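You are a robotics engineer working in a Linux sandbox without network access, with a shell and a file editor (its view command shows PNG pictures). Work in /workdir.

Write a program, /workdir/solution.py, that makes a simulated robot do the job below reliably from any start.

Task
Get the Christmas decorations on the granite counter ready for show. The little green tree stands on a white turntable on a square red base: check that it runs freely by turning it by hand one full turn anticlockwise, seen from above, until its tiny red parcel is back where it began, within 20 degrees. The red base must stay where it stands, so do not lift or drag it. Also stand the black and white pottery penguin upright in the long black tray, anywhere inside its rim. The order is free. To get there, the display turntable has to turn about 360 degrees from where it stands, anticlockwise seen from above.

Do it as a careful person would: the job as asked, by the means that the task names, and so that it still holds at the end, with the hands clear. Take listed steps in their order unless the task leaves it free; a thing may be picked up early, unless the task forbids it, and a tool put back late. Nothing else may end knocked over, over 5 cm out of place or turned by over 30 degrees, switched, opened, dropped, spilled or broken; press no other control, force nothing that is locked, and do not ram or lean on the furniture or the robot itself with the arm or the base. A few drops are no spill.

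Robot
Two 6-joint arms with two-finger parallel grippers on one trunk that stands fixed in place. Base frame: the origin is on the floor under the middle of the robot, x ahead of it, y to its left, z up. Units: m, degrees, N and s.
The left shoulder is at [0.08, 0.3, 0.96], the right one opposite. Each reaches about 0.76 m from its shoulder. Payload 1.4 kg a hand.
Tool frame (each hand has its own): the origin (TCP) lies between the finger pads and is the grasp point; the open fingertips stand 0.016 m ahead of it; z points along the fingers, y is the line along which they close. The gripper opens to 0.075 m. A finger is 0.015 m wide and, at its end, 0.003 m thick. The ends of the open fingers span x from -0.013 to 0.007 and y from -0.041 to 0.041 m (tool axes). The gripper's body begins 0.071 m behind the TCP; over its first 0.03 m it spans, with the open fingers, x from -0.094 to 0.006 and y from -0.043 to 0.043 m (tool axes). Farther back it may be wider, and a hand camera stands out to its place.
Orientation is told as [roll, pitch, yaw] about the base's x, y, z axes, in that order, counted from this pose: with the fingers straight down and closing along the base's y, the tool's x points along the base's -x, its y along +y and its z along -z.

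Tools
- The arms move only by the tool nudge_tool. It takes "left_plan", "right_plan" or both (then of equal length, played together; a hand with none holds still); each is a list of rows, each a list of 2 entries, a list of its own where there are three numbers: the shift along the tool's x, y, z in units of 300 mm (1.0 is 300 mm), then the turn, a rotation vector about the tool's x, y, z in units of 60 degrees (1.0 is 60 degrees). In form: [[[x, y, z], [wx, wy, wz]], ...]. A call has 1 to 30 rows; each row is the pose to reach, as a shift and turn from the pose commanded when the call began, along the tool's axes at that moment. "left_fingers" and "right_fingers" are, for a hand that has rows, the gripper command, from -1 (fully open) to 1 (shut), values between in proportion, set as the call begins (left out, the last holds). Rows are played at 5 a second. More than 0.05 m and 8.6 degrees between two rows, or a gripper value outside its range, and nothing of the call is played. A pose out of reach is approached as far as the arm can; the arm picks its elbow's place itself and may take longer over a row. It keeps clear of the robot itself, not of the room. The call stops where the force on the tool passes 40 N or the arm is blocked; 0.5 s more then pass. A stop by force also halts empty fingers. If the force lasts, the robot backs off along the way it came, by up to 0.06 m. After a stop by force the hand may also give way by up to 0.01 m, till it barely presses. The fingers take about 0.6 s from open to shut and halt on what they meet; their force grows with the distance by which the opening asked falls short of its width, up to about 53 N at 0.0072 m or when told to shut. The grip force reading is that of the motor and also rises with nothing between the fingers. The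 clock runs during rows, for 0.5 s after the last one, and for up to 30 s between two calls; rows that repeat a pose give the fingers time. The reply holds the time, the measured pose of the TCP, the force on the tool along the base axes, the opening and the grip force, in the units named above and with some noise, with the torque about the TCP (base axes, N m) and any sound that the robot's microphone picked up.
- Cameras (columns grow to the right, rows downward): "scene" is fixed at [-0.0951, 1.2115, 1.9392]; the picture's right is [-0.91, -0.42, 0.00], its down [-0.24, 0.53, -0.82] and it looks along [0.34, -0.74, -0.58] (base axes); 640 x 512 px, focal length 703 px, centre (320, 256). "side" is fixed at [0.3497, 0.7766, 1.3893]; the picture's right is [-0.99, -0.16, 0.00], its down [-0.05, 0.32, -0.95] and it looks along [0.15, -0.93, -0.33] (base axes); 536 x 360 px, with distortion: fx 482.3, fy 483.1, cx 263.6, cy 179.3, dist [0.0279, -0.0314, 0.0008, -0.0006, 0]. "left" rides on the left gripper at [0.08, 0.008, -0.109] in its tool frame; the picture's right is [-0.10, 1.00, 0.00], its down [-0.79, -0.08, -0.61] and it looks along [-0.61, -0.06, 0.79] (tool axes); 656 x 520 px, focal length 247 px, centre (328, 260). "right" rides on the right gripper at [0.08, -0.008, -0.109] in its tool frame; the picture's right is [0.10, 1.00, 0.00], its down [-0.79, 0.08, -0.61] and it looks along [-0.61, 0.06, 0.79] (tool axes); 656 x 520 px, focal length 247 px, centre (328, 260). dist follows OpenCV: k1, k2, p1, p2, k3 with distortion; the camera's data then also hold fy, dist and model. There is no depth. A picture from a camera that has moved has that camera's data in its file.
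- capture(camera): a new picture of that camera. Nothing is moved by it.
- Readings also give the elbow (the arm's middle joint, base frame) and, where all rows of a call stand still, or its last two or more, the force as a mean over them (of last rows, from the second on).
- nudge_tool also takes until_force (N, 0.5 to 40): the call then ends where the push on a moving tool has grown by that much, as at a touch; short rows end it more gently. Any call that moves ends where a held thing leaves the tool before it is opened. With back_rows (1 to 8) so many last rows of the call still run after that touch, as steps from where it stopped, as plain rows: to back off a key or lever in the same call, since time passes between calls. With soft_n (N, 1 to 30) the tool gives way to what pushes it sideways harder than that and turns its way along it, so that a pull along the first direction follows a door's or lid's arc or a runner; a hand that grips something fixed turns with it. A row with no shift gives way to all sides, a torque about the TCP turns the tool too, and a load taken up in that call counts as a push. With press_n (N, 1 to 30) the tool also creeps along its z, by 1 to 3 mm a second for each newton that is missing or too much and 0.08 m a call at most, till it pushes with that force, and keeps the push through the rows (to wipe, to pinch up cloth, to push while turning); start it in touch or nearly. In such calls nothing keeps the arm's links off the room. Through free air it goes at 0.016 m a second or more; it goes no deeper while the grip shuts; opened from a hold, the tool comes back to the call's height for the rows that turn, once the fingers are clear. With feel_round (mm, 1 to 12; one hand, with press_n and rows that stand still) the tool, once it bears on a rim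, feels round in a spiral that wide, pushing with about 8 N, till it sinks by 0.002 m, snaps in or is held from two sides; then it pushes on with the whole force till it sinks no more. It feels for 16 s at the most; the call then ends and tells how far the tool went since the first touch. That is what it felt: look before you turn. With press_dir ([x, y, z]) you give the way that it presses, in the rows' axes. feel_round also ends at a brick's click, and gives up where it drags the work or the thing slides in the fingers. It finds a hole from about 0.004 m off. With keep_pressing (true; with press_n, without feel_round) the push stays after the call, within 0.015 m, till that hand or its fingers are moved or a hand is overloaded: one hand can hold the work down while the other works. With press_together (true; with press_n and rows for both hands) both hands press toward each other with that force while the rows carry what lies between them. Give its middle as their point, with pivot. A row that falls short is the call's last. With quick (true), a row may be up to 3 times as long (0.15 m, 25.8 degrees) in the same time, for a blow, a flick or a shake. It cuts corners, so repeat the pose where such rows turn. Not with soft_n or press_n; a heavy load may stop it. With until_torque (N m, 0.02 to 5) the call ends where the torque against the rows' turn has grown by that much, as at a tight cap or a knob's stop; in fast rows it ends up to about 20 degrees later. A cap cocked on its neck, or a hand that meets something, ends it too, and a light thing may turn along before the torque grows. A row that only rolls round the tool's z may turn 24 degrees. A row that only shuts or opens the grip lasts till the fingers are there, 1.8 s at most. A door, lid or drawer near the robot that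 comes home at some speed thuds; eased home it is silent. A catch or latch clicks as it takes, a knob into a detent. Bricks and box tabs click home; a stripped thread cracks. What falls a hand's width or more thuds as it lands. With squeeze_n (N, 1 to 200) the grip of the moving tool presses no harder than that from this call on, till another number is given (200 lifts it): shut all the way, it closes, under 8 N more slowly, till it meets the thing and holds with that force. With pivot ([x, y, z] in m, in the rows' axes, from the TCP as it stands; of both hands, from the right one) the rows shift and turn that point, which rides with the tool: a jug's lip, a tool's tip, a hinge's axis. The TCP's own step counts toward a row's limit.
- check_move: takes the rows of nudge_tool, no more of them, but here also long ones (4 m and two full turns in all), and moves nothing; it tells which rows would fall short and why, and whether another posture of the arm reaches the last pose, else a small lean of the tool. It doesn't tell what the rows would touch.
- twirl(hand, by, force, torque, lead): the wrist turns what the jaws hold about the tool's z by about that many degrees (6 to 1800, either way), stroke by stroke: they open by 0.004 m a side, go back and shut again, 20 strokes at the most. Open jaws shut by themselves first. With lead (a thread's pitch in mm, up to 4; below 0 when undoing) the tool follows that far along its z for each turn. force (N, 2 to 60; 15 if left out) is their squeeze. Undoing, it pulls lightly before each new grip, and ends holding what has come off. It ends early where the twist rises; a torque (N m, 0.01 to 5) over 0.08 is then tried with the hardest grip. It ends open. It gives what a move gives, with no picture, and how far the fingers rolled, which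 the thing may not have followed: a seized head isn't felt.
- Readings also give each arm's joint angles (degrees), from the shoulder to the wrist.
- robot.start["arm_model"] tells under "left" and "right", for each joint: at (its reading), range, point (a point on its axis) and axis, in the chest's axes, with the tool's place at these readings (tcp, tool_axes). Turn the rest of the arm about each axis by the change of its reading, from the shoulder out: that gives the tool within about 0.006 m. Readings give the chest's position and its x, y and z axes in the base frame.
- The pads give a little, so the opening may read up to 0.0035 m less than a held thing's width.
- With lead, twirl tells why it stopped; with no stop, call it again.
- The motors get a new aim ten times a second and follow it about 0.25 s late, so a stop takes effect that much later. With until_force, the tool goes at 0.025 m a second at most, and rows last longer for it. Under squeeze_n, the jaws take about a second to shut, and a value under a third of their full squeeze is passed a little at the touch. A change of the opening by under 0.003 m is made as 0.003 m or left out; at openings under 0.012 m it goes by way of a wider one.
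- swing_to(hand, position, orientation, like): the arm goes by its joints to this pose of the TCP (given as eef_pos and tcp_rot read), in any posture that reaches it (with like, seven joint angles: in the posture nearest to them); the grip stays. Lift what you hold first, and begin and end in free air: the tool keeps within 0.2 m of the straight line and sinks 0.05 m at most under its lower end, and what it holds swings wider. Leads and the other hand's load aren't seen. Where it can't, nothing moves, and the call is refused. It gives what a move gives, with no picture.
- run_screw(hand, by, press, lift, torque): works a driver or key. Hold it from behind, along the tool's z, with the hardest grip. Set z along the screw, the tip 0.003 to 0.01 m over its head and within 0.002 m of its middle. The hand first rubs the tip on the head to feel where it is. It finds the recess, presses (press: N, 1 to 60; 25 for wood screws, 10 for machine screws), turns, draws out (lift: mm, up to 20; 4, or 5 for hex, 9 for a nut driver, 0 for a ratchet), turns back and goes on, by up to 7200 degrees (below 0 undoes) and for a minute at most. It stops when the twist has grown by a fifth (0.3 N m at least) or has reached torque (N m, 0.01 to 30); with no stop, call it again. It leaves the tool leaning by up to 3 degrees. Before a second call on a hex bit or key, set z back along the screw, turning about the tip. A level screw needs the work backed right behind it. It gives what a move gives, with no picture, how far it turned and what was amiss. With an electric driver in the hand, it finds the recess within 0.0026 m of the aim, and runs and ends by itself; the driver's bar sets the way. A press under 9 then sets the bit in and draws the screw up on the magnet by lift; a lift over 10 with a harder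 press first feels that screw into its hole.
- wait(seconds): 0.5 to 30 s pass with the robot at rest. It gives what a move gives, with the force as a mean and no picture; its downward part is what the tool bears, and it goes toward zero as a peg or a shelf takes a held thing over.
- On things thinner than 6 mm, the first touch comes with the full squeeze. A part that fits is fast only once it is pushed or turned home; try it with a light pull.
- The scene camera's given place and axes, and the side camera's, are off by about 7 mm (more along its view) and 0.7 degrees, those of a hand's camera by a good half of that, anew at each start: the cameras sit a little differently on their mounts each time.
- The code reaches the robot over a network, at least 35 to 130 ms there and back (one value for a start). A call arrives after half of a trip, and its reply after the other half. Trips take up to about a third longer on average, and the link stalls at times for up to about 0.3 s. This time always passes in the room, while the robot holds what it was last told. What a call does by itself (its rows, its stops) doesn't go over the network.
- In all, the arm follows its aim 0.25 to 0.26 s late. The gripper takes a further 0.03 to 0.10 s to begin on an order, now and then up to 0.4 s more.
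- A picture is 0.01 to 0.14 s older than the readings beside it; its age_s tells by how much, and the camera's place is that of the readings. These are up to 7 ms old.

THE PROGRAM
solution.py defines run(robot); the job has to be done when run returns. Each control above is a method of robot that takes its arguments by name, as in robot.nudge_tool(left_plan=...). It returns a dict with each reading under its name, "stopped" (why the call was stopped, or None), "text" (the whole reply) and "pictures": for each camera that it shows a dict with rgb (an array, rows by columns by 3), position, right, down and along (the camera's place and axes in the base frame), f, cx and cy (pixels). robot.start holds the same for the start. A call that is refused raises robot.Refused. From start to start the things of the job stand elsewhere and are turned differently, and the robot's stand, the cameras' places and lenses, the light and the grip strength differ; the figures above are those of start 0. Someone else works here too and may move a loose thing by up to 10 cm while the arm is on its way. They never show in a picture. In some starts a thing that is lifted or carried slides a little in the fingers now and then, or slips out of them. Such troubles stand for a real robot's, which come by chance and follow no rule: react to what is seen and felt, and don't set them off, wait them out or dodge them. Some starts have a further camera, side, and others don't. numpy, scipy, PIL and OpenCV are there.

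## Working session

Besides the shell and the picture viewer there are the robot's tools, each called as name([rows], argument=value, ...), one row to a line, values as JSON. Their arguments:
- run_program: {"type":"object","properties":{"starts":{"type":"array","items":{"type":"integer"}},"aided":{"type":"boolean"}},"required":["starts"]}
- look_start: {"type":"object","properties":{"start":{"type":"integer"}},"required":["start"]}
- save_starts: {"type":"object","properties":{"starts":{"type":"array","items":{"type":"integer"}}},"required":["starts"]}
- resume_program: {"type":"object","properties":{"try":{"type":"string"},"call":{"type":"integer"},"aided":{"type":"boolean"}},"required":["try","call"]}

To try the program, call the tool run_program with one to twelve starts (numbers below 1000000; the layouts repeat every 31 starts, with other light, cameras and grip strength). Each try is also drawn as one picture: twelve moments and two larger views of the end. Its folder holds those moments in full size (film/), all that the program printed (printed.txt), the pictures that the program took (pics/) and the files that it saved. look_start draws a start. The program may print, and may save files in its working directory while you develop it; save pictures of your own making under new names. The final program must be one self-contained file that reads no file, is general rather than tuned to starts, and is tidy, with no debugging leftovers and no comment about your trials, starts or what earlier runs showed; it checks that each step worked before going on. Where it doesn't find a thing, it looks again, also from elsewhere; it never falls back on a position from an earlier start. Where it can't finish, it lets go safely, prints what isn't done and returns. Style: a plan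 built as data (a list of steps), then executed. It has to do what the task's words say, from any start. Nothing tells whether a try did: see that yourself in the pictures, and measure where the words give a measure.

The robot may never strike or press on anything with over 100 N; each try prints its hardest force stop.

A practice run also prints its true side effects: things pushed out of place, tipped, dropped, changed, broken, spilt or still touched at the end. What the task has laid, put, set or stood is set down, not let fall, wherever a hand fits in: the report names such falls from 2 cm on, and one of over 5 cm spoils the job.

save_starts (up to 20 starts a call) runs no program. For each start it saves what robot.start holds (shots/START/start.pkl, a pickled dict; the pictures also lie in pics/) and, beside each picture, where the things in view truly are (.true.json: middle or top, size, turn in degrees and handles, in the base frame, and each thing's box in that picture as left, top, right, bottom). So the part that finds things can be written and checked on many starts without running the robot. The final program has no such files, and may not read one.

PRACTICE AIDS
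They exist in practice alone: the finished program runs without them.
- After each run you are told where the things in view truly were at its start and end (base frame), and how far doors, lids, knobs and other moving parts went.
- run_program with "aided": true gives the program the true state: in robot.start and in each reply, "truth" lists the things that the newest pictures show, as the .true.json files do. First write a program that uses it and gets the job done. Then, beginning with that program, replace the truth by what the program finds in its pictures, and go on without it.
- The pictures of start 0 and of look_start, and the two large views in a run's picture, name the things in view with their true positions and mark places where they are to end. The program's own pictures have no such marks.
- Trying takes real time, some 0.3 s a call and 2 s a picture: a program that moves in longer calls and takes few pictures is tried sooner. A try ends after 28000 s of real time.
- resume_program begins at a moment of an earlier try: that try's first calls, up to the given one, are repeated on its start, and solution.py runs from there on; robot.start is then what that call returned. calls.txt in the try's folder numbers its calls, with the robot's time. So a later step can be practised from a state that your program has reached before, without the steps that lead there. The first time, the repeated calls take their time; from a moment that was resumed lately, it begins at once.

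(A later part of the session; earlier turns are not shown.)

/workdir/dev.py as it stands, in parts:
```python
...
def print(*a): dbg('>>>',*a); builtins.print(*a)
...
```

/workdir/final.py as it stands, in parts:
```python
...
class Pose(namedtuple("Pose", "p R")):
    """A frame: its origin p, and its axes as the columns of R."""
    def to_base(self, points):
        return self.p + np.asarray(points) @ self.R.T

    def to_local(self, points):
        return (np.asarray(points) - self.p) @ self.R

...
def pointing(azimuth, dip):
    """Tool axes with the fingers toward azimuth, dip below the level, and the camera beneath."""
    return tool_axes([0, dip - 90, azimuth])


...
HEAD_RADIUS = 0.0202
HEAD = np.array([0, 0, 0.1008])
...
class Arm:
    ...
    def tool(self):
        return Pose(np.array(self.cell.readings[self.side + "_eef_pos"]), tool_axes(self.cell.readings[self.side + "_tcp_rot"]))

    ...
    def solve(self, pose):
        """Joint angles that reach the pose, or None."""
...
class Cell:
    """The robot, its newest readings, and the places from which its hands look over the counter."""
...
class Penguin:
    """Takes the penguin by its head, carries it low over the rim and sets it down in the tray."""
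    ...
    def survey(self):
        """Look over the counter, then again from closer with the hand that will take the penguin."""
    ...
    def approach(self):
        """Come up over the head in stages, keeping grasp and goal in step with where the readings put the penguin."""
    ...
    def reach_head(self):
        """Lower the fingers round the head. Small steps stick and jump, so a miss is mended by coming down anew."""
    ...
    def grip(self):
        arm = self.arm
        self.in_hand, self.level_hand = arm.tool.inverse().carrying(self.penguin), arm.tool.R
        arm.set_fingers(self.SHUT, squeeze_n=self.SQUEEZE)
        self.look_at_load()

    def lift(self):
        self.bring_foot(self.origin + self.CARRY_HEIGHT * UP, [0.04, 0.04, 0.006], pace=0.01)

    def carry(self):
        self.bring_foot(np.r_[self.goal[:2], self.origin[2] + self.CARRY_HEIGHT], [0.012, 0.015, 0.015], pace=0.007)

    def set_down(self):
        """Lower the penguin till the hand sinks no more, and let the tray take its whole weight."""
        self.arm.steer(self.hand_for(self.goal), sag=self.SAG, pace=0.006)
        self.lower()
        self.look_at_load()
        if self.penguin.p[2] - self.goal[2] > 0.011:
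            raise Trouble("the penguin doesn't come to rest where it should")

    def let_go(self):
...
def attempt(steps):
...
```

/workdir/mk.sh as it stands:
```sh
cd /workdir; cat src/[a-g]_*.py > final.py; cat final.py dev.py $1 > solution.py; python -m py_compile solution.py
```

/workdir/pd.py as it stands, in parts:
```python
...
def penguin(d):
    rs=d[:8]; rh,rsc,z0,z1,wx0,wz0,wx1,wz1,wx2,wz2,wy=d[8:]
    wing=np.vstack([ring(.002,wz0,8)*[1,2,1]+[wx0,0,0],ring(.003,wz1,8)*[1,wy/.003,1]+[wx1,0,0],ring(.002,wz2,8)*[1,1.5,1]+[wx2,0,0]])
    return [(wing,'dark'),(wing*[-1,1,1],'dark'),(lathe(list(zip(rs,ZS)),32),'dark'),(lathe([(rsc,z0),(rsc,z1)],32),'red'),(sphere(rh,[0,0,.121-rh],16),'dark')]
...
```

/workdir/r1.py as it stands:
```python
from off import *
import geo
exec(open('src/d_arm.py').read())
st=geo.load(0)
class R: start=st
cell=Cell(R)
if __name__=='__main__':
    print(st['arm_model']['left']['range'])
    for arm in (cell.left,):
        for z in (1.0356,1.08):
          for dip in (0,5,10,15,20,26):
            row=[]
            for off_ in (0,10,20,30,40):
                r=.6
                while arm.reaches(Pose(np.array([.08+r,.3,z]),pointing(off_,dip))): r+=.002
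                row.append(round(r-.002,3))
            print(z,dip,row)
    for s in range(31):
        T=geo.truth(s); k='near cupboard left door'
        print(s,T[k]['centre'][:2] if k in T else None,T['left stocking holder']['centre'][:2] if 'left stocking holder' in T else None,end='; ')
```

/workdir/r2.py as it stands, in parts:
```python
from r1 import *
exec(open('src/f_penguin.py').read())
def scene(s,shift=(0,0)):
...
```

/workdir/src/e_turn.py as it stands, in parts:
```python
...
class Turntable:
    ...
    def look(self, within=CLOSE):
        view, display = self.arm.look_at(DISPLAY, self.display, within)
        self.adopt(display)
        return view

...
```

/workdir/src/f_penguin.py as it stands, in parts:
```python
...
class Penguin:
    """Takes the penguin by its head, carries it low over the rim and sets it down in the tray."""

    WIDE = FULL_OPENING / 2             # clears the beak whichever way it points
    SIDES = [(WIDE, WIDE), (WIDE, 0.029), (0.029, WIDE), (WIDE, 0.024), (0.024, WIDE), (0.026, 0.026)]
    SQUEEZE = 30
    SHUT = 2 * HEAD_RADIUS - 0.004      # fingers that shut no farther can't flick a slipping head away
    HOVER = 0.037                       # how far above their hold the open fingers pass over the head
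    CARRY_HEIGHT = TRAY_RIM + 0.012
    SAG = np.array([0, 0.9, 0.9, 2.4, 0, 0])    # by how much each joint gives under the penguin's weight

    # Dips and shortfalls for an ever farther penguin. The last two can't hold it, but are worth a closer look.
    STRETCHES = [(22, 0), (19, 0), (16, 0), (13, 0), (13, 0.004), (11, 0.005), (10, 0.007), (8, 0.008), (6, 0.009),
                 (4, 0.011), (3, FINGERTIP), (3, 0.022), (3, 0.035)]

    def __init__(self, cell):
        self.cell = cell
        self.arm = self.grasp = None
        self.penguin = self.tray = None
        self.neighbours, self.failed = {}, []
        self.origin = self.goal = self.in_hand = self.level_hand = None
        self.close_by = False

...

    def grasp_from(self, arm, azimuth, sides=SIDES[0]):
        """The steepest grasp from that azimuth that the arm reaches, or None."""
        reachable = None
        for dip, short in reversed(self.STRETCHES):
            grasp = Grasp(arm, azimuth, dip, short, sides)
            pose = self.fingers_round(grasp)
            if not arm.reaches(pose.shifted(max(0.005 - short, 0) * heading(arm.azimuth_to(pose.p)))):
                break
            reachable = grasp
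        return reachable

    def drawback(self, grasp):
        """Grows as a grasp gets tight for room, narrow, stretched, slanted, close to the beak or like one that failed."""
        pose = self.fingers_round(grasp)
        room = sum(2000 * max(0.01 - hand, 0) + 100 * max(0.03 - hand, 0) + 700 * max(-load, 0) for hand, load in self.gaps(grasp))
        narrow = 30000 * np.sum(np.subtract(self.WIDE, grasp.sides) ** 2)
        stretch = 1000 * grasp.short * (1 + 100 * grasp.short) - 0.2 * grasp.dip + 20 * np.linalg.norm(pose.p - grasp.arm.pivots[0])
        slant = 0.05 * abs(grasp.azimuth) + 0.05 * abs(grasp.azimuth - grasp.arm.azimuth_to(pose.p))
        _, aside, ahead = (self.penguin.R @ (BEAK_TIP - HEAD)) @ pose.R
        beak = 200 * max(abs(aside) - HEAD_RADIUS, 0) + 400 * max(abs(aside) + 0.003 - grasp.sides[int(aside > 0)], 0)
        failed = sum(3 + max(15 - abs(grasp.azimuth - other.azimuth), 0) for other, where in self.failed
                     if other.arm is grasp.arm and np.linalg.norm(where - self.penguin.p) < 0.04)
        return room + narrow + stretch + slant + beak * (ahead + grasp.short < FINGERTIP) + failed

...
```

run_program(starts=[26,48,38,41,60], aided=true)

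```text
start 26: the program ran to its end; ended at 113 s after 47 calls; force stops 0; side effects: none; picture: runs/025_start26/film.png
truly, at the start (base frame, m): display turntable middle [0.6, 0.331, 1.014], turned to 0.0 degrees (shut 0.0, open 360.0); pottery penguin middle [0.738, -0.011, 0.994], turned -157.0 degrees; black tray top [0.59, 0.008, 0.938], turned -89.0 degrees; turning tree display middle [0.6, 0.332, 0.959], turned -90.0 degrees; turning display switch middle [0.595, 0.395, 0.958], slid to 0.0 (shut 0.0, open 0.01); left stocking holder middle [0.295, -0.49, 0.893], turned -90.0 degrees; stocking loop middle [0.26, -0.491, 0.844], turned -91.0 degrees; long black tray middle [0.59, 0.008, 0.945], turned -89.0 degrees; tall cookie tin middle [0.65, 0.577, 1.048], turned -90.0 degrees; left christmas stocking middle [0.262, -0.488, 0.558], its own corners [[0.299, -0.392, 0.457], [0.246, -0.53, 0.342], [0.217, -0.602, 0.735], [0.262, -0.488, 0.821]], 20% lying open; near cupboard left door middle [0.543, 0.448, 0.509], turned to 0.0 degrees (shut 0.0, open 88.0); near cupboard right door middle [0.543, -0.07, 0.509], turned to 0.0 degrees (shut 0.0, open 88.0)
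truly, at the end (base frame, m): display turntable middle [0.601, 0.331, 1.014], turned to 363.2 degrees (shut 0.0, open 360.0); pottery penguin middle [0.738, -0.011, 0.994], turned -157.0 degrees; black tray top [0.59, 0.008, 0.938], turned -89.0 degrees; left stocking holder middle [0.295, -0.49, 0.893], turned -90.0 degrees; stocking loop middle [0.26, -0.491, 0.844], turned -91.0 degrees; turning tree display middle [0.601, 0.332, 0.959], turned -89.0 degrees; long black tray middle [0.59, 0.008, 0.945], turned -89.0 degrees; turning display switch middle [0.595, 0.395, 0.958], slid to 0.0 (shut 0.0, open 0.01); left christmas stocking middle [0.262, -0.488, 0.558], its own corners [[0.299, -0.392, 0.457], [0.246, -0.53, 0.342], [0.217, -0.602, 0.735], [0.262, -0.488, 0.821]], 20% lying open; near cupboard right door middle [0.543, -0.07, 0.509], turned to 0.0 degrees (shut 0.0, open 88.0)
truly, parts that move: display turntable turns from 0 (shut) to 360 (open) degrees: 0 at the start, 0 to 363.2 on the way, 363.2 at the end; turning display switch slides from 0 (shut) to 10 (open) mm: 0 at the start, 0 to 0 on the way, 0 at the end; near cupboard left door turns from 0 (shut) to 88 (open) degrees: 0 at the start, 0 to 0 on the way, 0 at the end; near cupboard right door turns from 0 (shut) to 88 (open) degrees: 0 at the start, 0 to 0 on the way, 0 at the end
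The turntable has turned by 363 degrees; its base is 2 mm from where it stood.

start 48: the program ran to its end; ended at 125 s after 51 calls; force stops 0; side effects: none; picture: runs/025_start48/film.png
truly, at the start (base frame, m): display turntable middle [0.55, 0.177, 1.014], turned to 0.0 degrees (shut 0.0, open 360.0); pottery penguin middle [0.648, -0.118, 0.994], turned -120.0 degrees; black tray top [0.55, -0.137, 0.938], turned -90.0 degrees; left stocking holder middle [0.245, -0.54, 0.893], turned -90.0 degrees; turning display switch middle [0.545, 0.241, 0.958], slid to 0.0 (shut 0.0, open 0.01); stocking loop middle [0.21, -0.541, 0.844], turned -91.0 degrees; turning tree display middle [0.55, 0.178, 0.959], turned -90.0 degrees; long black tray middle [0.55, -0.137, 0.945], turned -90.0 degrees; tall cookie tin middle [0.6, 0.423, 1.048], turned -90.0 degrees; left christmas stocking middle [0.212, -0.538, 0.558], its own corners [[0.249, -0.442, 0.457], [0.196, -0.58, 0.342], [0.167, -0.652, 0.735], [0.212, -0.538, 0.821]], 20% lying open; cookie tin lid middle [0.6, 0.423, 1.155], turned -90.0 degrees; near cupboard left door middle [0.493, 0.398, 0.509], turned to 0.0 degrees (shut 0.0, open 88.0)
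truly, at the end (base frame, m): display turntable middle [0.551, 0.178, 1.014], turned to 363.6 degrees (shut 0.0, open 360.0); pottery penguin middle [0.648, -0.118, 0.994], turned -120.0 degrees; black tray top [0.55, -0.137, 0.938], turned -90.0 degrees; turning display switch middle [0.546, 0.241, 0.958], slid to 0.0 (shut 0.0, open 0.01); left stocking holder middle [0.245, -0.54, 0.893], turned -90.0 degrees; turning tree display middle [0.551, 0.178, 0.959], turned -90.0 degrees; stocking loop middle [0.21, -0.541, 0.844], turned -91.0 degrees; long black tray middle [0.55, -0.137, 0.945], turned -90.0 degrees; tall cookie tin middle [0.6, 0.423, 1.048], turned -90.0 degrees; cookie tin lid middle [0.6, 0.423, 1.155], turned -90.0 degrees; left christmas stocking middle [0.212, -0.538, 0.558], its own corners [[0.249, -0.442, 0.457], [0.196, -0.58, 0.342], [0.167, -0.652, 0.735], [0.212, -0.538, 0.821]], 20% lying open
truly, parts that move: display turntable turns from 0 (shut) to 360 (open) degrees: 0 at the start, -0.1 to 363.6 on the way, 363.6 at the end; turning display switch slides from 0 (shut) to 10 (open) mm: 0 at the start, 0 to 0 on the way, 0 at the end; near cupboard left door turns from 0 (shut) to 88 (open) degrees: 0 at the start, 0 to 0 on the way, 0 at the end
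The turntable has turned by 363 degrees; its base is 2 mm from where it stood.

start 38: the program ran to its end; ended at 129 s after 55 calls; force stops 0; side effects: none; picture: runs/025_start38/film.png
truly, at the start (base frame, m): display turntable middle [0.6, 0.079, 1.014], turned to 0.0 degrees (shut 0.0, open 360.0); pottery penguin middle [0.727, -0.164, 0.994], turned -98.0 degrees; black tray top [0.6, -0.235, 0.938], turned -90.0 degrees; long black tray middle [0.6, -0.235, 0.945], turned -90.0 degrees; turning display switch middle [0.595, 0.143, 0.958], slid to 0.0 (shut 0.0, open 0.01); tall cookie tin middle [0.65, 0.325, 1.048], turned -90.0 degrees; turning tree display middle [0.6, 0.08, 0.959], turned -90.0 degrees; left stocking holder middle [0.295, -0.64, 0.893], turned -90.0 degrees; stocking loop middle [0.26, -0.641, 0.844], turned -91.0 degrees; cookie tin lid middle [0.65, 0.325, 1.155], turned -90.0 degrees; near cupboard left door middle [0.543, 0.298, 0.509], turned to 0.0 degrees (shut 0.0, open 88.0); near cupboard right door middle [0.543, -0.22, 0.509], turned to 0.0 degrees (shut 0.0, open 88.0)
truly, at the end (base frame, m): display turntable middle [0.602, 0.081, 1.014], turned to 361.5 degrees (shut 0.0, open 360.0); pottery penguin middle [0.727, -0.164, 0.994], turned -98.0 degrees; black tray top [0.6, -0.235, 0.938], turned -90.0 degrees; long black tray middle [0.6, -0.235, 0.945], turned -90.0 degrees; tall cookie tin middle [0.65, 0.325, 1.048], turned -90.0 degrees; left stocking holder middle [0.295, -0.64, 0.893], turned -90.0 degrees; turning tree display middle [0.601, 0.081, 0.959], turned -90.0 degrees; stocking loop middle [0.26, -0.641, 0.844], turned -91.0 degrees; cookie tin lid middle [0.65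, 0.325, 1.155], turned -90.0 degrees; near cupboard right door middle [0.543, -0.22, 0.509], turned to 0.0 degrees (shut 0.0, open 88.0)
truly, parts that move: display turntable turns from 0 (shut) to 360 (open) degrees: 0 at the start, -5 to 361.5 on the way, 361.5 at the end; turning display switch slides from 0 (shut) to 10 (open) mm: 0 at the start, 0 to 0 on the way, 0 at the end; near cupboard left door turns from 0 (shut) to 88 (open) degrees: 0 at the start, 0 to 0 on the way, 0 at the end; near cupboard right door turns from 0 (shut) to 88 (open) degrees: 0 at the start, 0 to 0 on the way, 0 at the end
The turntable has turned by 361 degrees; its base is 1 mm from where it stood.

start 41: the program ran to its end; ended at 124 s after 51 calls; force stops 0; side effects: none; picture: runs/025_start41/film.png
truly, at the start (base frame, m): display turntable middle [0.55, 0.268, 1.014], turned to 0.0 degrees (shut 0.0, open 360.0); pottery penguin middle [0.686, -0.007, 0.994], turned 142.0 degrees; black tray top [0.545, -0.06, 0.938], turned -94.0 degrees; left stocking holder middle [0.245, -0.49, 0.893], turned -90.0 degrees; turning display switch middle [0.545, 0.332, 0.958], slid to 0.0 (shut 0.0, open 0.01); turning tree display middle [0.55, 0.269, 0.959], turned -90.0 degrees; stocking loop middle [0.21, -0.491, 0.844], turned -91.0 degrees; long black tray middle [0.545, -0.06, 0.945], turned -94.0 degrees; tall cookie tin middle [0.6, 0.514, 1.048], turned -90.0 degrees; left christmas stocking middle [0.212, -0.488, 0.558], its own corners [[0.249, -0.392, 0.457], [0.196, -0.53, 0.342], [0.167, -0.602, 0.735], [0.212, -0.488, 0.821]], 20% lying open; near cupboard left door middle [0.493, 0.448, 0.509], turned to 0.0 degrees (shut 0.0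, open 88.0)
truly, at the end (base frame, m): display turntable middle [0.549, 0.269, 1.014], turned to 361.5 degrees (shut 0.0, open 360.0); pottery penguin middle [0.686, -0.007, 0.994], turned 142.0 degrees; black tray top [0.545, -0.06, 0.938], turned -94.0 degrees; turning tree display middle [0.549, 0.27, 0.959], turned -91.0 degrees; turning display switch middle [0.545, 0.333, 0.958], slid to 0.0 (shut 0.0, open 0.01); left stocking holder middle [0.245, -0.49, 0.893], turned -90.0 degrees; stocking loop middle [0.21, -0.491, 0.844], turned -91.0 degrees; long black tray middle [0.545, -0.06, 0.945], turned -94.0 degrees; tall cookie tin middle [0.6, 0.514, 1.048], turned -90.0 degrees; left christmas stocking middle [0.212, -0.488, 0.558], its own corners [[0.249, -0.392, 0.457], [0.196, -0.53, 0.342], [0.167, -0.602, 0.735], [0.212, -0.488, 0.821]], 20% lying open; cookie tin lid middle [0.6, 0.514, 1.155], turned -90.0 degrees
truly, parts that move: display turntable turns from 0 (shut) to 360 (open) degrees: 0 at the start, 0 to 361.5 on the way, 361.5 at the end; turning display switch slides from 0 (shut) to 10 (open) mm: 0 at the start, 0 to 0 on the way, 0 at the end; near cupboard left door turns from 0 (shut) to 88 (open) degrees: 0 at the start, 0 to 0 on the way, 0 at the end
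The turntable has turned by 361 degrees; its base is 1 mm from where it stood.

start 60: the program ran to its end; ended at 114 s after 48 calls; force stops 0; side effects: none; picture: runs/025_start60/film.png
truly, at the start (base frame, m): display turntable middle [0.55, 0.236, 1.014], turned to 0.0 degrees (shut 0.0, open 360.0); pottery penguin middle [0.648, -0.06, 0.994], turned -120.0 degrees; black tray top [0.55, -0.078, 0.938], turned -90.0 degrees; left stocking holder middle [0.245, -0.49, 0.893], turned -90.0 degrees; turning display switch middle [0.545, 0.3, 0.958], slid to 0.0 (shut 0.0, open 0.01); turning tree display middle [0.55, 0.237, 0.959], turned -90.0 degrees; stocking loop middle [0.21, -0.491, 0.844], turned -91.0 degrees; long black tray middle [0.55, -0.078, 0.945], turned -90.0 degrees; tall cookie tin middle [0.6, 0.482, 1.048], turned -90.0 degrees; left christmas stocking middle [0.212, -0.488, 0.558], its own corners [[0.249, -0.392, 0.457], [0.196, -0.53, 0.342], [0.167, -0.602, 0.735], [0.212, -0.488, 0.821]], 20% lying open; cookie tin lid middle [0.6, 0.482, 1.155], turned -90.0 degrees; near cupboard left door middle [0.493, 0.448, 0.509], turned to 0.0 degrees (shut 0.0, open 88.0)
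truly, at the end (base frame, m): display turntable middle [0.551, 0.238, 1.014], turned to 362.2 degrees (shut 0.0, open 360.0); pottery penguin middle [0.648, -0.06, 0.994], turned -120.0 degrees; black tray top [0.55, -0.078, 0.938], turned -90.0 degrees; turning display switch middle [0.546, 0.301, 0.958], slid to 0.0 (shut 0.0, open 0.01); turning tree display middle [0.551, 0.238, 0.959], turned -90.0 degrees; left stocking holder middle [0.245, -0.49, 0.893], turned -90.0 degrees; stocking loop middle [0.21, -0.491, 0.844], turned -91.0 degrees; long black tray middle [0.55, -0.078, 0.945], turned -90.0 degrees; tall cookie tin middle [0.6, 0.482, 1.048], turned -90.0 degrees; cookie tin lid middle [0.6, 0.482, 1.155], turned -90.0 degrees; left christmas stocking middle [0.212, -0.488, 0.558], its own corners [[0.249, -0.392, 0.457], [0.196, -0.53, 0.342], [0.167, -0.602, 0.735], [0.212, -0.488, 0.821]], 20% lying open
truly, parts that move: display turntable turns from 0 (shut) to 360 (open) degrees: 0 at the start, 0 to 362.2 on the way, 362.2 at the end; turning display switch slides from 0 (shut) to 10 (open) mm: 0 at the start, 0 to 0 on the way, 0 at the end; near cupboard left door turns from 0 (shut) to 88 (open) degrees: 0 at the start, 0 to 0 on the way, 0 at the end
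The turntable has turned by 361 degrees; its base is 1 mm from where it stood.
```

```bash
cd /workdir && grep "turn_round\|reach_tree\|TURNED\|tree display" runs/025_start38/out.txt | head -24 | cut -c1-200; for s in 26 48 41 60; do grep TURNED runs/025_start$s/out.txt | cut -c1-80; done
```

```text
    find tree display: [0.5999 0.0684 0.9398] tilt 2 q 0.98 l 0.83 tier in tool [-115.3 -147.2  216.6] | true [0.6, 0.08, 0.959] -90.0 0
#4 t=10.2 reach_tree/bring l at [0.4819 0.0614 1.1287] dip 30 az 7 lag [-1.5  3.5 -0.3] [ 0.   0.4 -0.2] F [-2.4, 4.6, -4.0] w 0.0749 g 0.1 el 67.0 
    find tree display: [0.5994 0.0713 0.9324] tilt 2 q 0.97 l 0.80 tier in tool [  0.6  -0.7 137.2] | true [0.6, 0.08, 0.959] -90.0 0
#6 t=13.2 reach_tree l at [0.5474 0.0698 1.0874] dip 30 az 7 lag [-3.1  1.   1.7] [-0.3 -0.1  0.3] F [-5.1, 2.0, -2.9] w 0.0749 g 0.0 el 64.2 
    follow tree display: [0.6024 0.0769 0.9336] tilt 2 q 0.97 l 0.67 tier in tool [-5.8  3.5 61.5] | true [0.6, 0.08, 0.959] -90.0 0
#8 t=16.3 reach_tree l at [0.5983 0.08   1.0627] dip 30 az 7 lag [-1.7 -0.2  3.6] [-0.3 -0.1  0.1] F [4.8, -3.6, 3.6] w 0.0749 g 0.1 el 57.1 
    follow tree display: [0.6028 0.0794 0.9346] tilt 2 q 0.94 l 0.54 tier in tool [-1.8  2.3  4.2] | true [0.6, 0.08, 0.959] -90.0 0
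    TURNED 0.0 true 0.0 base [0.6, 0.08, 0.959] 0
#10 t=20.9 turn_round/stroke/swing l at [0.6022 0.0844 1.0585] dip 29 az -52 lag [-0.2 -1.   2.8] [-0.  -0.3  0.5] F [-6.7, 0.9, -2.6] w 0.0749 g 0.1 el 59.0 
    follow tree display: [0.6003 0.0805 0.9376] tilt 2 q 0.95 l 0.51 tier in tool [-5.1 -2.2 -4.4] | true [0.6, 0.08, 0.959] -90.0 0
#12 t=23.2 turn_round/stroke/pinch l at [0.6013 0.0833 1.058 ] dip 29 az -52 lag [ 0.7 -0.7  2.3] [-0.  -0.2  0.3] F [-3.6, -0.2, -1.2] w 0.0749 g 0.0 el 59.1 
#13 t=27.6 turn_round/stroke/pinch l at [0.602  0.0811 1.06  ] dip 28 az -53 lag [ 1.4 -2.9  4.3] [-0.7 -0.9 -0.5] F [1.5, 0.6, 0.4] w 0.0349 g 10.9 el 59.3 
    follow tree display: [0.6001 0.0807 0.9377] tilt 2 q 0.95 l 0.48 tier in tool [-2.8 -0.1 -6.1] | true [0.6, 0.08, 0.959] -90.0 0
#15 t=32.2 turn_round/stroke/swing l at [0.6058 0.0816 1.0568] dip 29 az 7 lag [-1.  -0.3  4.5] [-0.3 -0.6 -0.7] F [-5.4, 3.0, -3.6] w 0.0346 g 9.9 el 58.5 
#16 t=35.2 turn_round/stroke l at [0.606  0.0821 1.0572] dip 29 az 7 lag [-0.8  0.2  4.9] [-0.3 -0.7 -0.7] F [0.1, -0.4, -0.1] w 0.0746 g 0.0 el 58.5 
    follow tree display: [0.6025 0.0782 0.9348] tilt 2 q 0.93 l 0.48 tier in tool [-2.6  0.1 -6.1] | true [0.6, 0.08, 0.959] -90.0 0
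    TURNED 54.3 true 55.4 base [0.6, 0.08, 0.959] 0
#18 t=40.0 turn_round/stroke/swing l at [0.6012 0.0843 1.0603] dip 29 az -53 lag [-0.7 -0.   4.3] [-0.  -0.3  0.4] F [-11.6, 0.9, -4.5] w 0.0746 g 0.0 el 57.8 
    follow tree display: [0.6002 0.081  0.9376] tilt 2 q 0.95 l 0.51 tier in tool [-3.6 -1.1 -3.5] | true [0.6, 0.08, 0.959] -90.0 0
#20 t=44.8 turn_round/stroke/pinch l at [0.6025 0.082  1.06  ] dip 28 az -54 lag [ 0.6 -2.3  4. ] [-0.7 -0.8 -0.5] F [-3.9, 0.2, -0.3] w 0.0349 g 9.4 el 57.9 
    follow tree display: [0.6006 0.082  0.9378] tilt 2 q 0.97 l 0.48 tier in tool [-2.6  0.  -6.4] | true [0.6, 0.081, 0.959] -90.0 0
#22 t=49.3 turn_round/stroke/swing l at [0.607  0.0822 1.0569] dip 29 az 7 lag [-0.2  0.3  4.6] [-0.5 -0.4 -0.9] F [-6.3, 5.5, -0.7] w 0.0346 g 7.9 el 58.2 
#23 t=52.1 turn_round/stroke l at [0.6071 0.0826 1.0572] dip 29 az 7 lag [-0.1  0.7  4.9] [-0.5 -0.4 -0.9] F [-0.2, 1.0, -0.4] w 0.0746 g 0.1 el 58.2 
    follow tree display: [0.6029 0.0788 0.935 ] tilt 2 q 0.95 l 0.48 tier in tool [-2.4  0.2 -6.8] | true [0.6, 0.081, 0.959] -90.0 0
    TURNED 0.0 true 0.0 base [0.6, 0.332, 0.959] 0
    TURNED 72.6 true 73.9 base [0.6, 0.332, 0.959] 0
    TURNED 145.5 true 147.4 base [0.6, 0.332, 0.959] 0
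    TURNED 219.4 true 219.8 base [0.6, 0.332, 0.959] 0
    TURNED 285.5 true 289.5 base [0.601, 0.332, 0.959] 0
    TURNED 363.5 true 363.2 base [0.601, 0.332, 0.959] 0
    TURNED 0.0 true 0.0 base [0.55, 0.178, 0.959] 0
    TURNED 67.3 true 71.7 base [0.55, 0.178, 0.959] 0
    TURNED 141.9 true 144.8 base [0.55, 0.178, 0.959] 0
    TURNED 214.8 true 216.6 base [0.551, 0.178, 0.959] 0
    TURNED 287.0 true 289.6 base [0.551, 0.178, 0.959] 0
    TURNED 363.0 true 363.6 base [0.551, 0.178, 0.959] 0
    TURNED 0.0 true 0.0 base [0.55, 0.269, 0.959] 0
    TURNED 67.8 true 70.9 base [0.549, 0.269, 0.959] 0
    TURNED 140.7 true 143.8 base [0.548, 0.27, 0.959] 0
    TURNED 214.5 true 216.6 base [0.548, 0.27, 0.959] 0
    TURNED 284.4 true 288.7 base [0.549, 0.27, 0.959] 0
    TURNED 361.0 true 361.5 base [0.549, 0.27, 0.959] 0
    TURNED 0.0 true 0.0 base [0.55, 0.237, 0.959] 0
    TURNED 71.5 true 74.8 base [0.55, 0.238, 0.959] 0
    TURNED 143.4 true 146.6 base [0.55, 0.238, 0.959] 0
    TURNED 217.6 true 219.5 base [0.551, 0.238, 0.959] 0
    TURNED 286.6 true 290.0 base [0.551, 0.238, 0.959] 0
    TURNED 360.6 true 362.2 base [0.551, 0.238, 0.959] 0
```

```bash
cd /workdir && cat > x8.py <<'E'


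def _exp(robot):
    global FINGERTIP
    cell=Cell(robot); P=Penguin(cell); tip=FINGERTIP
    P.survey()
    for S,sq in ((0.0144,30),(0.018,30),(0.021,30),(0.024,30),(0.027,30)):
        FINGERTIP=0.04
        P.STRETCHES=[(12,S)]
        try:
            P.survey(); P.approach(); P.reach_head()
            head=P.arm.tool.to_local(P.penguin.to_base(HEAD)); d=max(head[2]-tip,0)
            P.SHUT=2*np.sqrt(HEAD_RADIUS**2-d*d)-0.004
            print('S',S,'head',head.round(4),'shut',round(P.SHUT,4))
            P.grip(); print('  gripped',P.arm.opening,_TRUTH['pottery penguin']['centre'])
            P.lift(); print('  lifted',P.arm.opening,_TRUTH['pottery penguin']['centre'],_TRUTH['pottery penguin'].get('tilt'))
            P.goal=P.origin-[0.03,0,0]; P.carry(); P.goal=P.origin; P.carry(); print('  carried',P.arm.opening,_TRUTH['pottery penguin']['centre'],_TRUTH['pottery penguin'].get('tilt'))
            P.set_down(); P.let_go()
        except Trouble as t:
            print('  trouble',t)
            attempt([P.withdraw])
_run=_exp
E
sh mk.sh x8.py
```

```text
(no output)
```

run_program(starts=[9,23], aided=true)

```text
start 9: the program ran to its end; ended at 352 s after 125 calls; force stops 0; side effects: none; picture: runs/026_start9/film.png
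truly, at the start (base frame, m): display turntable middle [0.55, 0.152, 1.014], turned to 0.0 degrees (shut 0.0, open 360.0); pottery penguin middle [0.686, -0.08, 0.994], turned -147.0 degrees; black tray top [0.55, -0.162, 0.938], turned -90.0 degrees; turning display switch middle [0.545, 0.216, 0.958], slid to 0.0 (shut 0.0, open 0.01); long black tray middle [0.55, -0.162, 0.945], turned -90.0 degrees; turning tree display middle [0.55, 0.153, 0.959], turned -90.0 degrees; tall cookie tin middle [0.6, 0.398, 1.048], turned -90.0 degrees; left stocking holder middle [0.245, -0.69, 0.893], turned -90.0 degrees; stocking loop middle [0.21, -0.691, 0.844], turned -91.0 degrees; cookie tin lid middle [0.6, 0.398, 1.155], turned -90.0 degrees; near cupboard right door middle [0.493, -0.27, 0.509], turned to 0.0 degrees (shut 0.0, open 88.0); near cupboard left door middle [0.493, 0.248, 0.509], turned to 0.0 degrees (shut 0.0, open 88.0)
truly, at the end (base frame, m): display turntable middle [0.55, 0.152, 1.014], turned to 0.0 degrees (shut 0.0, open 360.0); pottery penguin middle [0.699, -0.081, 0.994], turned -93.0 degrees; black tray top [0.55, -0.162, 0.938], turned -90.0 degrees; long black tray middle [0.55, -0.162, 0.945], turned -90.0 degrees; turning display switch middle [0.545, 0.216, 0.958], slid to 0.0 (shut 0.0, open 0.01); turning tree display middle [0.55, 0.153, 0.959], turned -90.0 degrees; tall cookie tin middle [0.6, 0.398, 1.048], turned -90.0 degrees; cookie tin lid middle [0.6, 0.398, 1.155], turned -90.0 degrees; near cupboard left door middle [0.493, 0.248, 0.509], turned to 0.0 degrees (shut 0.0, open 88.0)
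truly, parts that move: display turntable turns from 0 (shut) to 360 (open) degrees: 0 at the start, 0 to 0 on the way, 0 at the end; turning display switch slides from 0 (shut) to 10 (open) mm: 0 at the start, 0 to 0 on the way, 0 at the end; near cupboard right door turns from 0 (shut) to 88 (open) degrees: 0 at the start, 0 to 0 on the way, 0 at the end; near cupboard left door turns from 0 (shut) to 88 (open) degrees: 0 at the start, 0 to 0 on the way, 0 at the end
S 0.0144 head [-0.0059  0.0002  0.0168] shut 0.0361
  gripped 0.0412 [0.682, -0.078, 0.995]
  lifted 0.0412 [0.681, -0.079, 1.024] 1
  carried 0.0412 [0.683, -0.08, 1.025] 2
S 0.018 head [0.0015 0.0009 0.0205] shut 0.0345
  gripped 0.0406 [0.686, -0.079, 0.995]
  lifted 0.0406 [0.686, -0.079, 1.025] 0
  carried 0.0406 [0.686, -0.076, 1.027] 1
S 0.021 head [ 0.0042 -0.0002  0.0222] shut 0.0333
  gripped 0.04 [0.687, -0.076, 0.995]
  lifted 0.04 [0.687, -0.076, 1.031] 0
  carried 0.04 [0.685, -0.074, 1.027] 1
S 0.024 head [ 0.0043 -0.0012  0.0261] shut 0.0289
  trouble the penguin is not in the fingers
S 0.027 head [-0.0056  0.0006  0.0281] shut 0.0256
  trouble the penguin is not in the fingers

start 23: the program ran to its end; ended at 338 s after 119 calls; force stops 0; side effects: none; picture: runs/026_start23/film.png
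truly, at the start (base frame, m): display turntable middle [0.55, 0.122, 1.014], turned to 0.0 degrees (shut 0.0, open 360.0); pottery penguin middle [0.688, -0.072, 0.994], turned 92.0 degrees; black tray top [0.55, -0.192, 0.938], turned -90.0 degrees; long black tray middle [0.55, -0.192, 0.945], turned -90.0 degrees; turning display switch middle [0.545, 0.186, 0.958], slid to 0.0 (shut 0.0, open 0.01); turning tree display middle [0.55, 0.123, 0.959], turned -90.0 degrees; tall cookie tin middle [0.6, 0.368, 1.048], turned -90.0 degrees; left stocking holder middle [0.245, -0.69, 0.893], turned -90.0 degrees; cookie tin lid middle [0.6, 0.368, 1.155], turned -90.0 degrees; near cupboard right door middle [0.493, -0.27, 0.509], turned to 0.0 degrees (shut 0.0, open 88.0); near cupboard left door middle [0.493, 0.248, 0.509], turned to 0.0 degrees (shut 0.0, open 88.0)
truly, at the end (base frame, m): display turntable middle [0.55, 0.122, 1.014], turned to 0.0 degrees (shut 0.0, open 360.0); pottery penguin middle [0.704, -0.051, 0.994], turned 84.0 degrees; black tray top [0.55, -0.192, 0.938], turned -90.0 degrees; long black tray middle [0.55, -0.192, 0.945], turned -90.0 degrees; turning display switch middle [0.545, 0.186, 0.958], slid to 0.0 (shut 0.0, open 0.01); turning tree display middle [0.55, 0.123, 0.959], turned -90.0 degrees; tall cookie tin middle [0.6, 0.368, 1.048], turned -90.0 degrees; cookie tin lid middle [0.6, 0.368, 1.155], turned -90.0 degrees; near cupboard left door middle [0.493, 0.248, 0.509], turned to 0.0 degrees (shut 0.0, open 88.0)
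truly, parts that move: display turntable turns from 0 (shut) to 360 (open) degrees: 0 at the start, 0 to 0 on the way, 0 at the end; turning display switch slides from 0 (shut) to 10 (open) mm: 0 at the start, 0 to 0 on the way, 0 at the end; near cupboard right door turns from 0 (shut) to 88 (open) degrees: 0 at the start, 0 to 0 on the way, 0 at the end; near cupboard left door turns from 0 (shut) to 88 (open) degrees: 0 at the start, 0 to 0 on the way, 0 at the end
S 0.0144 head [-0.0036 -0.0002  0.0165] shut 0.0362
  gripped 0.0409 [0.688, -0.072, 0.995]
  lifted 0.0409 [0.687, -0.072, 1.022] 1
  carried 0.0409 [0.687, -0.067, 1.024] 1
S 0.018 head [-0.0047 -0.      0.0187] shut 0.0355
  gripped 0.0409 [0.689, -0.068, 0.995]
  lifted 0.0409 [0.688, -0.068, 1.022] 1
  carried 0.0409 [0.685, -0.064, 1.024] 2
S 0.021 head [-0.0057 -0.0001  0.023 ] shut 0.0326
  gripped 0.0396 [0.69, -0.063, 0.995]
  lifted 0.0393 [0.687, -0.063, 1.021] 4
  carried 0.0393 [0.69, -0.058, 1.025] 4
S 0.024 head [-0.0051  0.0003  0.0264] shut 0.0285
  trouble the penguin is not in the fingers
S 0.027 head [-0.0047 -0.0006  0.0287] shut 0.0245
  trouble the penguin is not in the fingers
```

```bash
cd /workdir && python - <<'E'
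p='src/f_penguin.py'; s=open(p).read()
a=s.index("    # Dips and shortfalls"); b=s.index("    def __init__")
s=s[:a].rstrip('\n')+"\n\n"+s[b:]
s=s.replace("""    HOVER = 0.037 ""","""    FARTHEST_HOLD = 0.023               # the fingertips still hold a head whose middle is this far ahead of the TCP
    HOVER = 0.037 """)
a=s.index("    def grasp_from"); b=s.index("    def drawback")
s=s[:a]+'''    def grasps_from(self, arm, azimuth, sides):
        """For each dip the deepest grasp that the arm reaches; one too short to hold may yet be worth a closer look."""
        grasps = []
        for dip in (2, 4, 7, 10, 13, 16, 19, 22):
            deepest = None
            for short in np.linspace(grasps[-1].short + 0.014 if grasps else 0.042, 0, 8)
        return grasps

'''+s[b:]
open('/tmp/draft.py','w').write(s)
E
python - <<'E'
import sys; sys.path.insert(0,'/workdir')
import os; os.chdir('/workdir')
from r1 import *
a=cell.left
print(a.pivots-a.pivots[0]); print(a.axes); print(a.rest_tool, a.rest_joints)
import time
for r in (.6,.73,.8):
    t=time.process_time()
    for _ in range(20): j=a.solve(Pose(np.array([.08+r,.3,1.035]),pointing(0,3)))
    print(r,j,(time.process_time()-t)/20)
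E
```

```text
[[ 0.      0.      0.    ]
 [ 0.02   -0.0001  0.0409]
 [ 0.0558 -0.0002  0.3025]
 [ 0.2891 -0.0011  0.2067]
 [ 0.329  -0.0012  0.1329]
 [ 0.2897 -0.0013  0.0974]]
[[ 0.      0.     -1.    ]
 [ 0.0038  1.      0.    ]
 [ 0.0038  1.      0.    ]
 [ 0.0038  1.      0.    ]
 [ 1.     -0.0038  0.0046]
 [-0.0046  0.0053  1.    ]]
Pose(p=array([0.3064, 0.2983, 0.8854]), R=array([[-1.    ,  0.0086,  0.0046],
       [ 0.0086,  0.9999, -0.0053],
       [-0.0046, -0.0053, -1.    ]])) [  0.21   7.79 118.28  53.66  89.7   -0.28]
0.6 [ -0.0194  29.4981  97.247  -33.7536  89.9921  -0.0063] 0.0017322750499999984
0.73 [-0.0168 65.8512 32.6159 -5.4912 89.9947 -0.0062] 0.00208303165
0.8 None 0.01656620135000001
```

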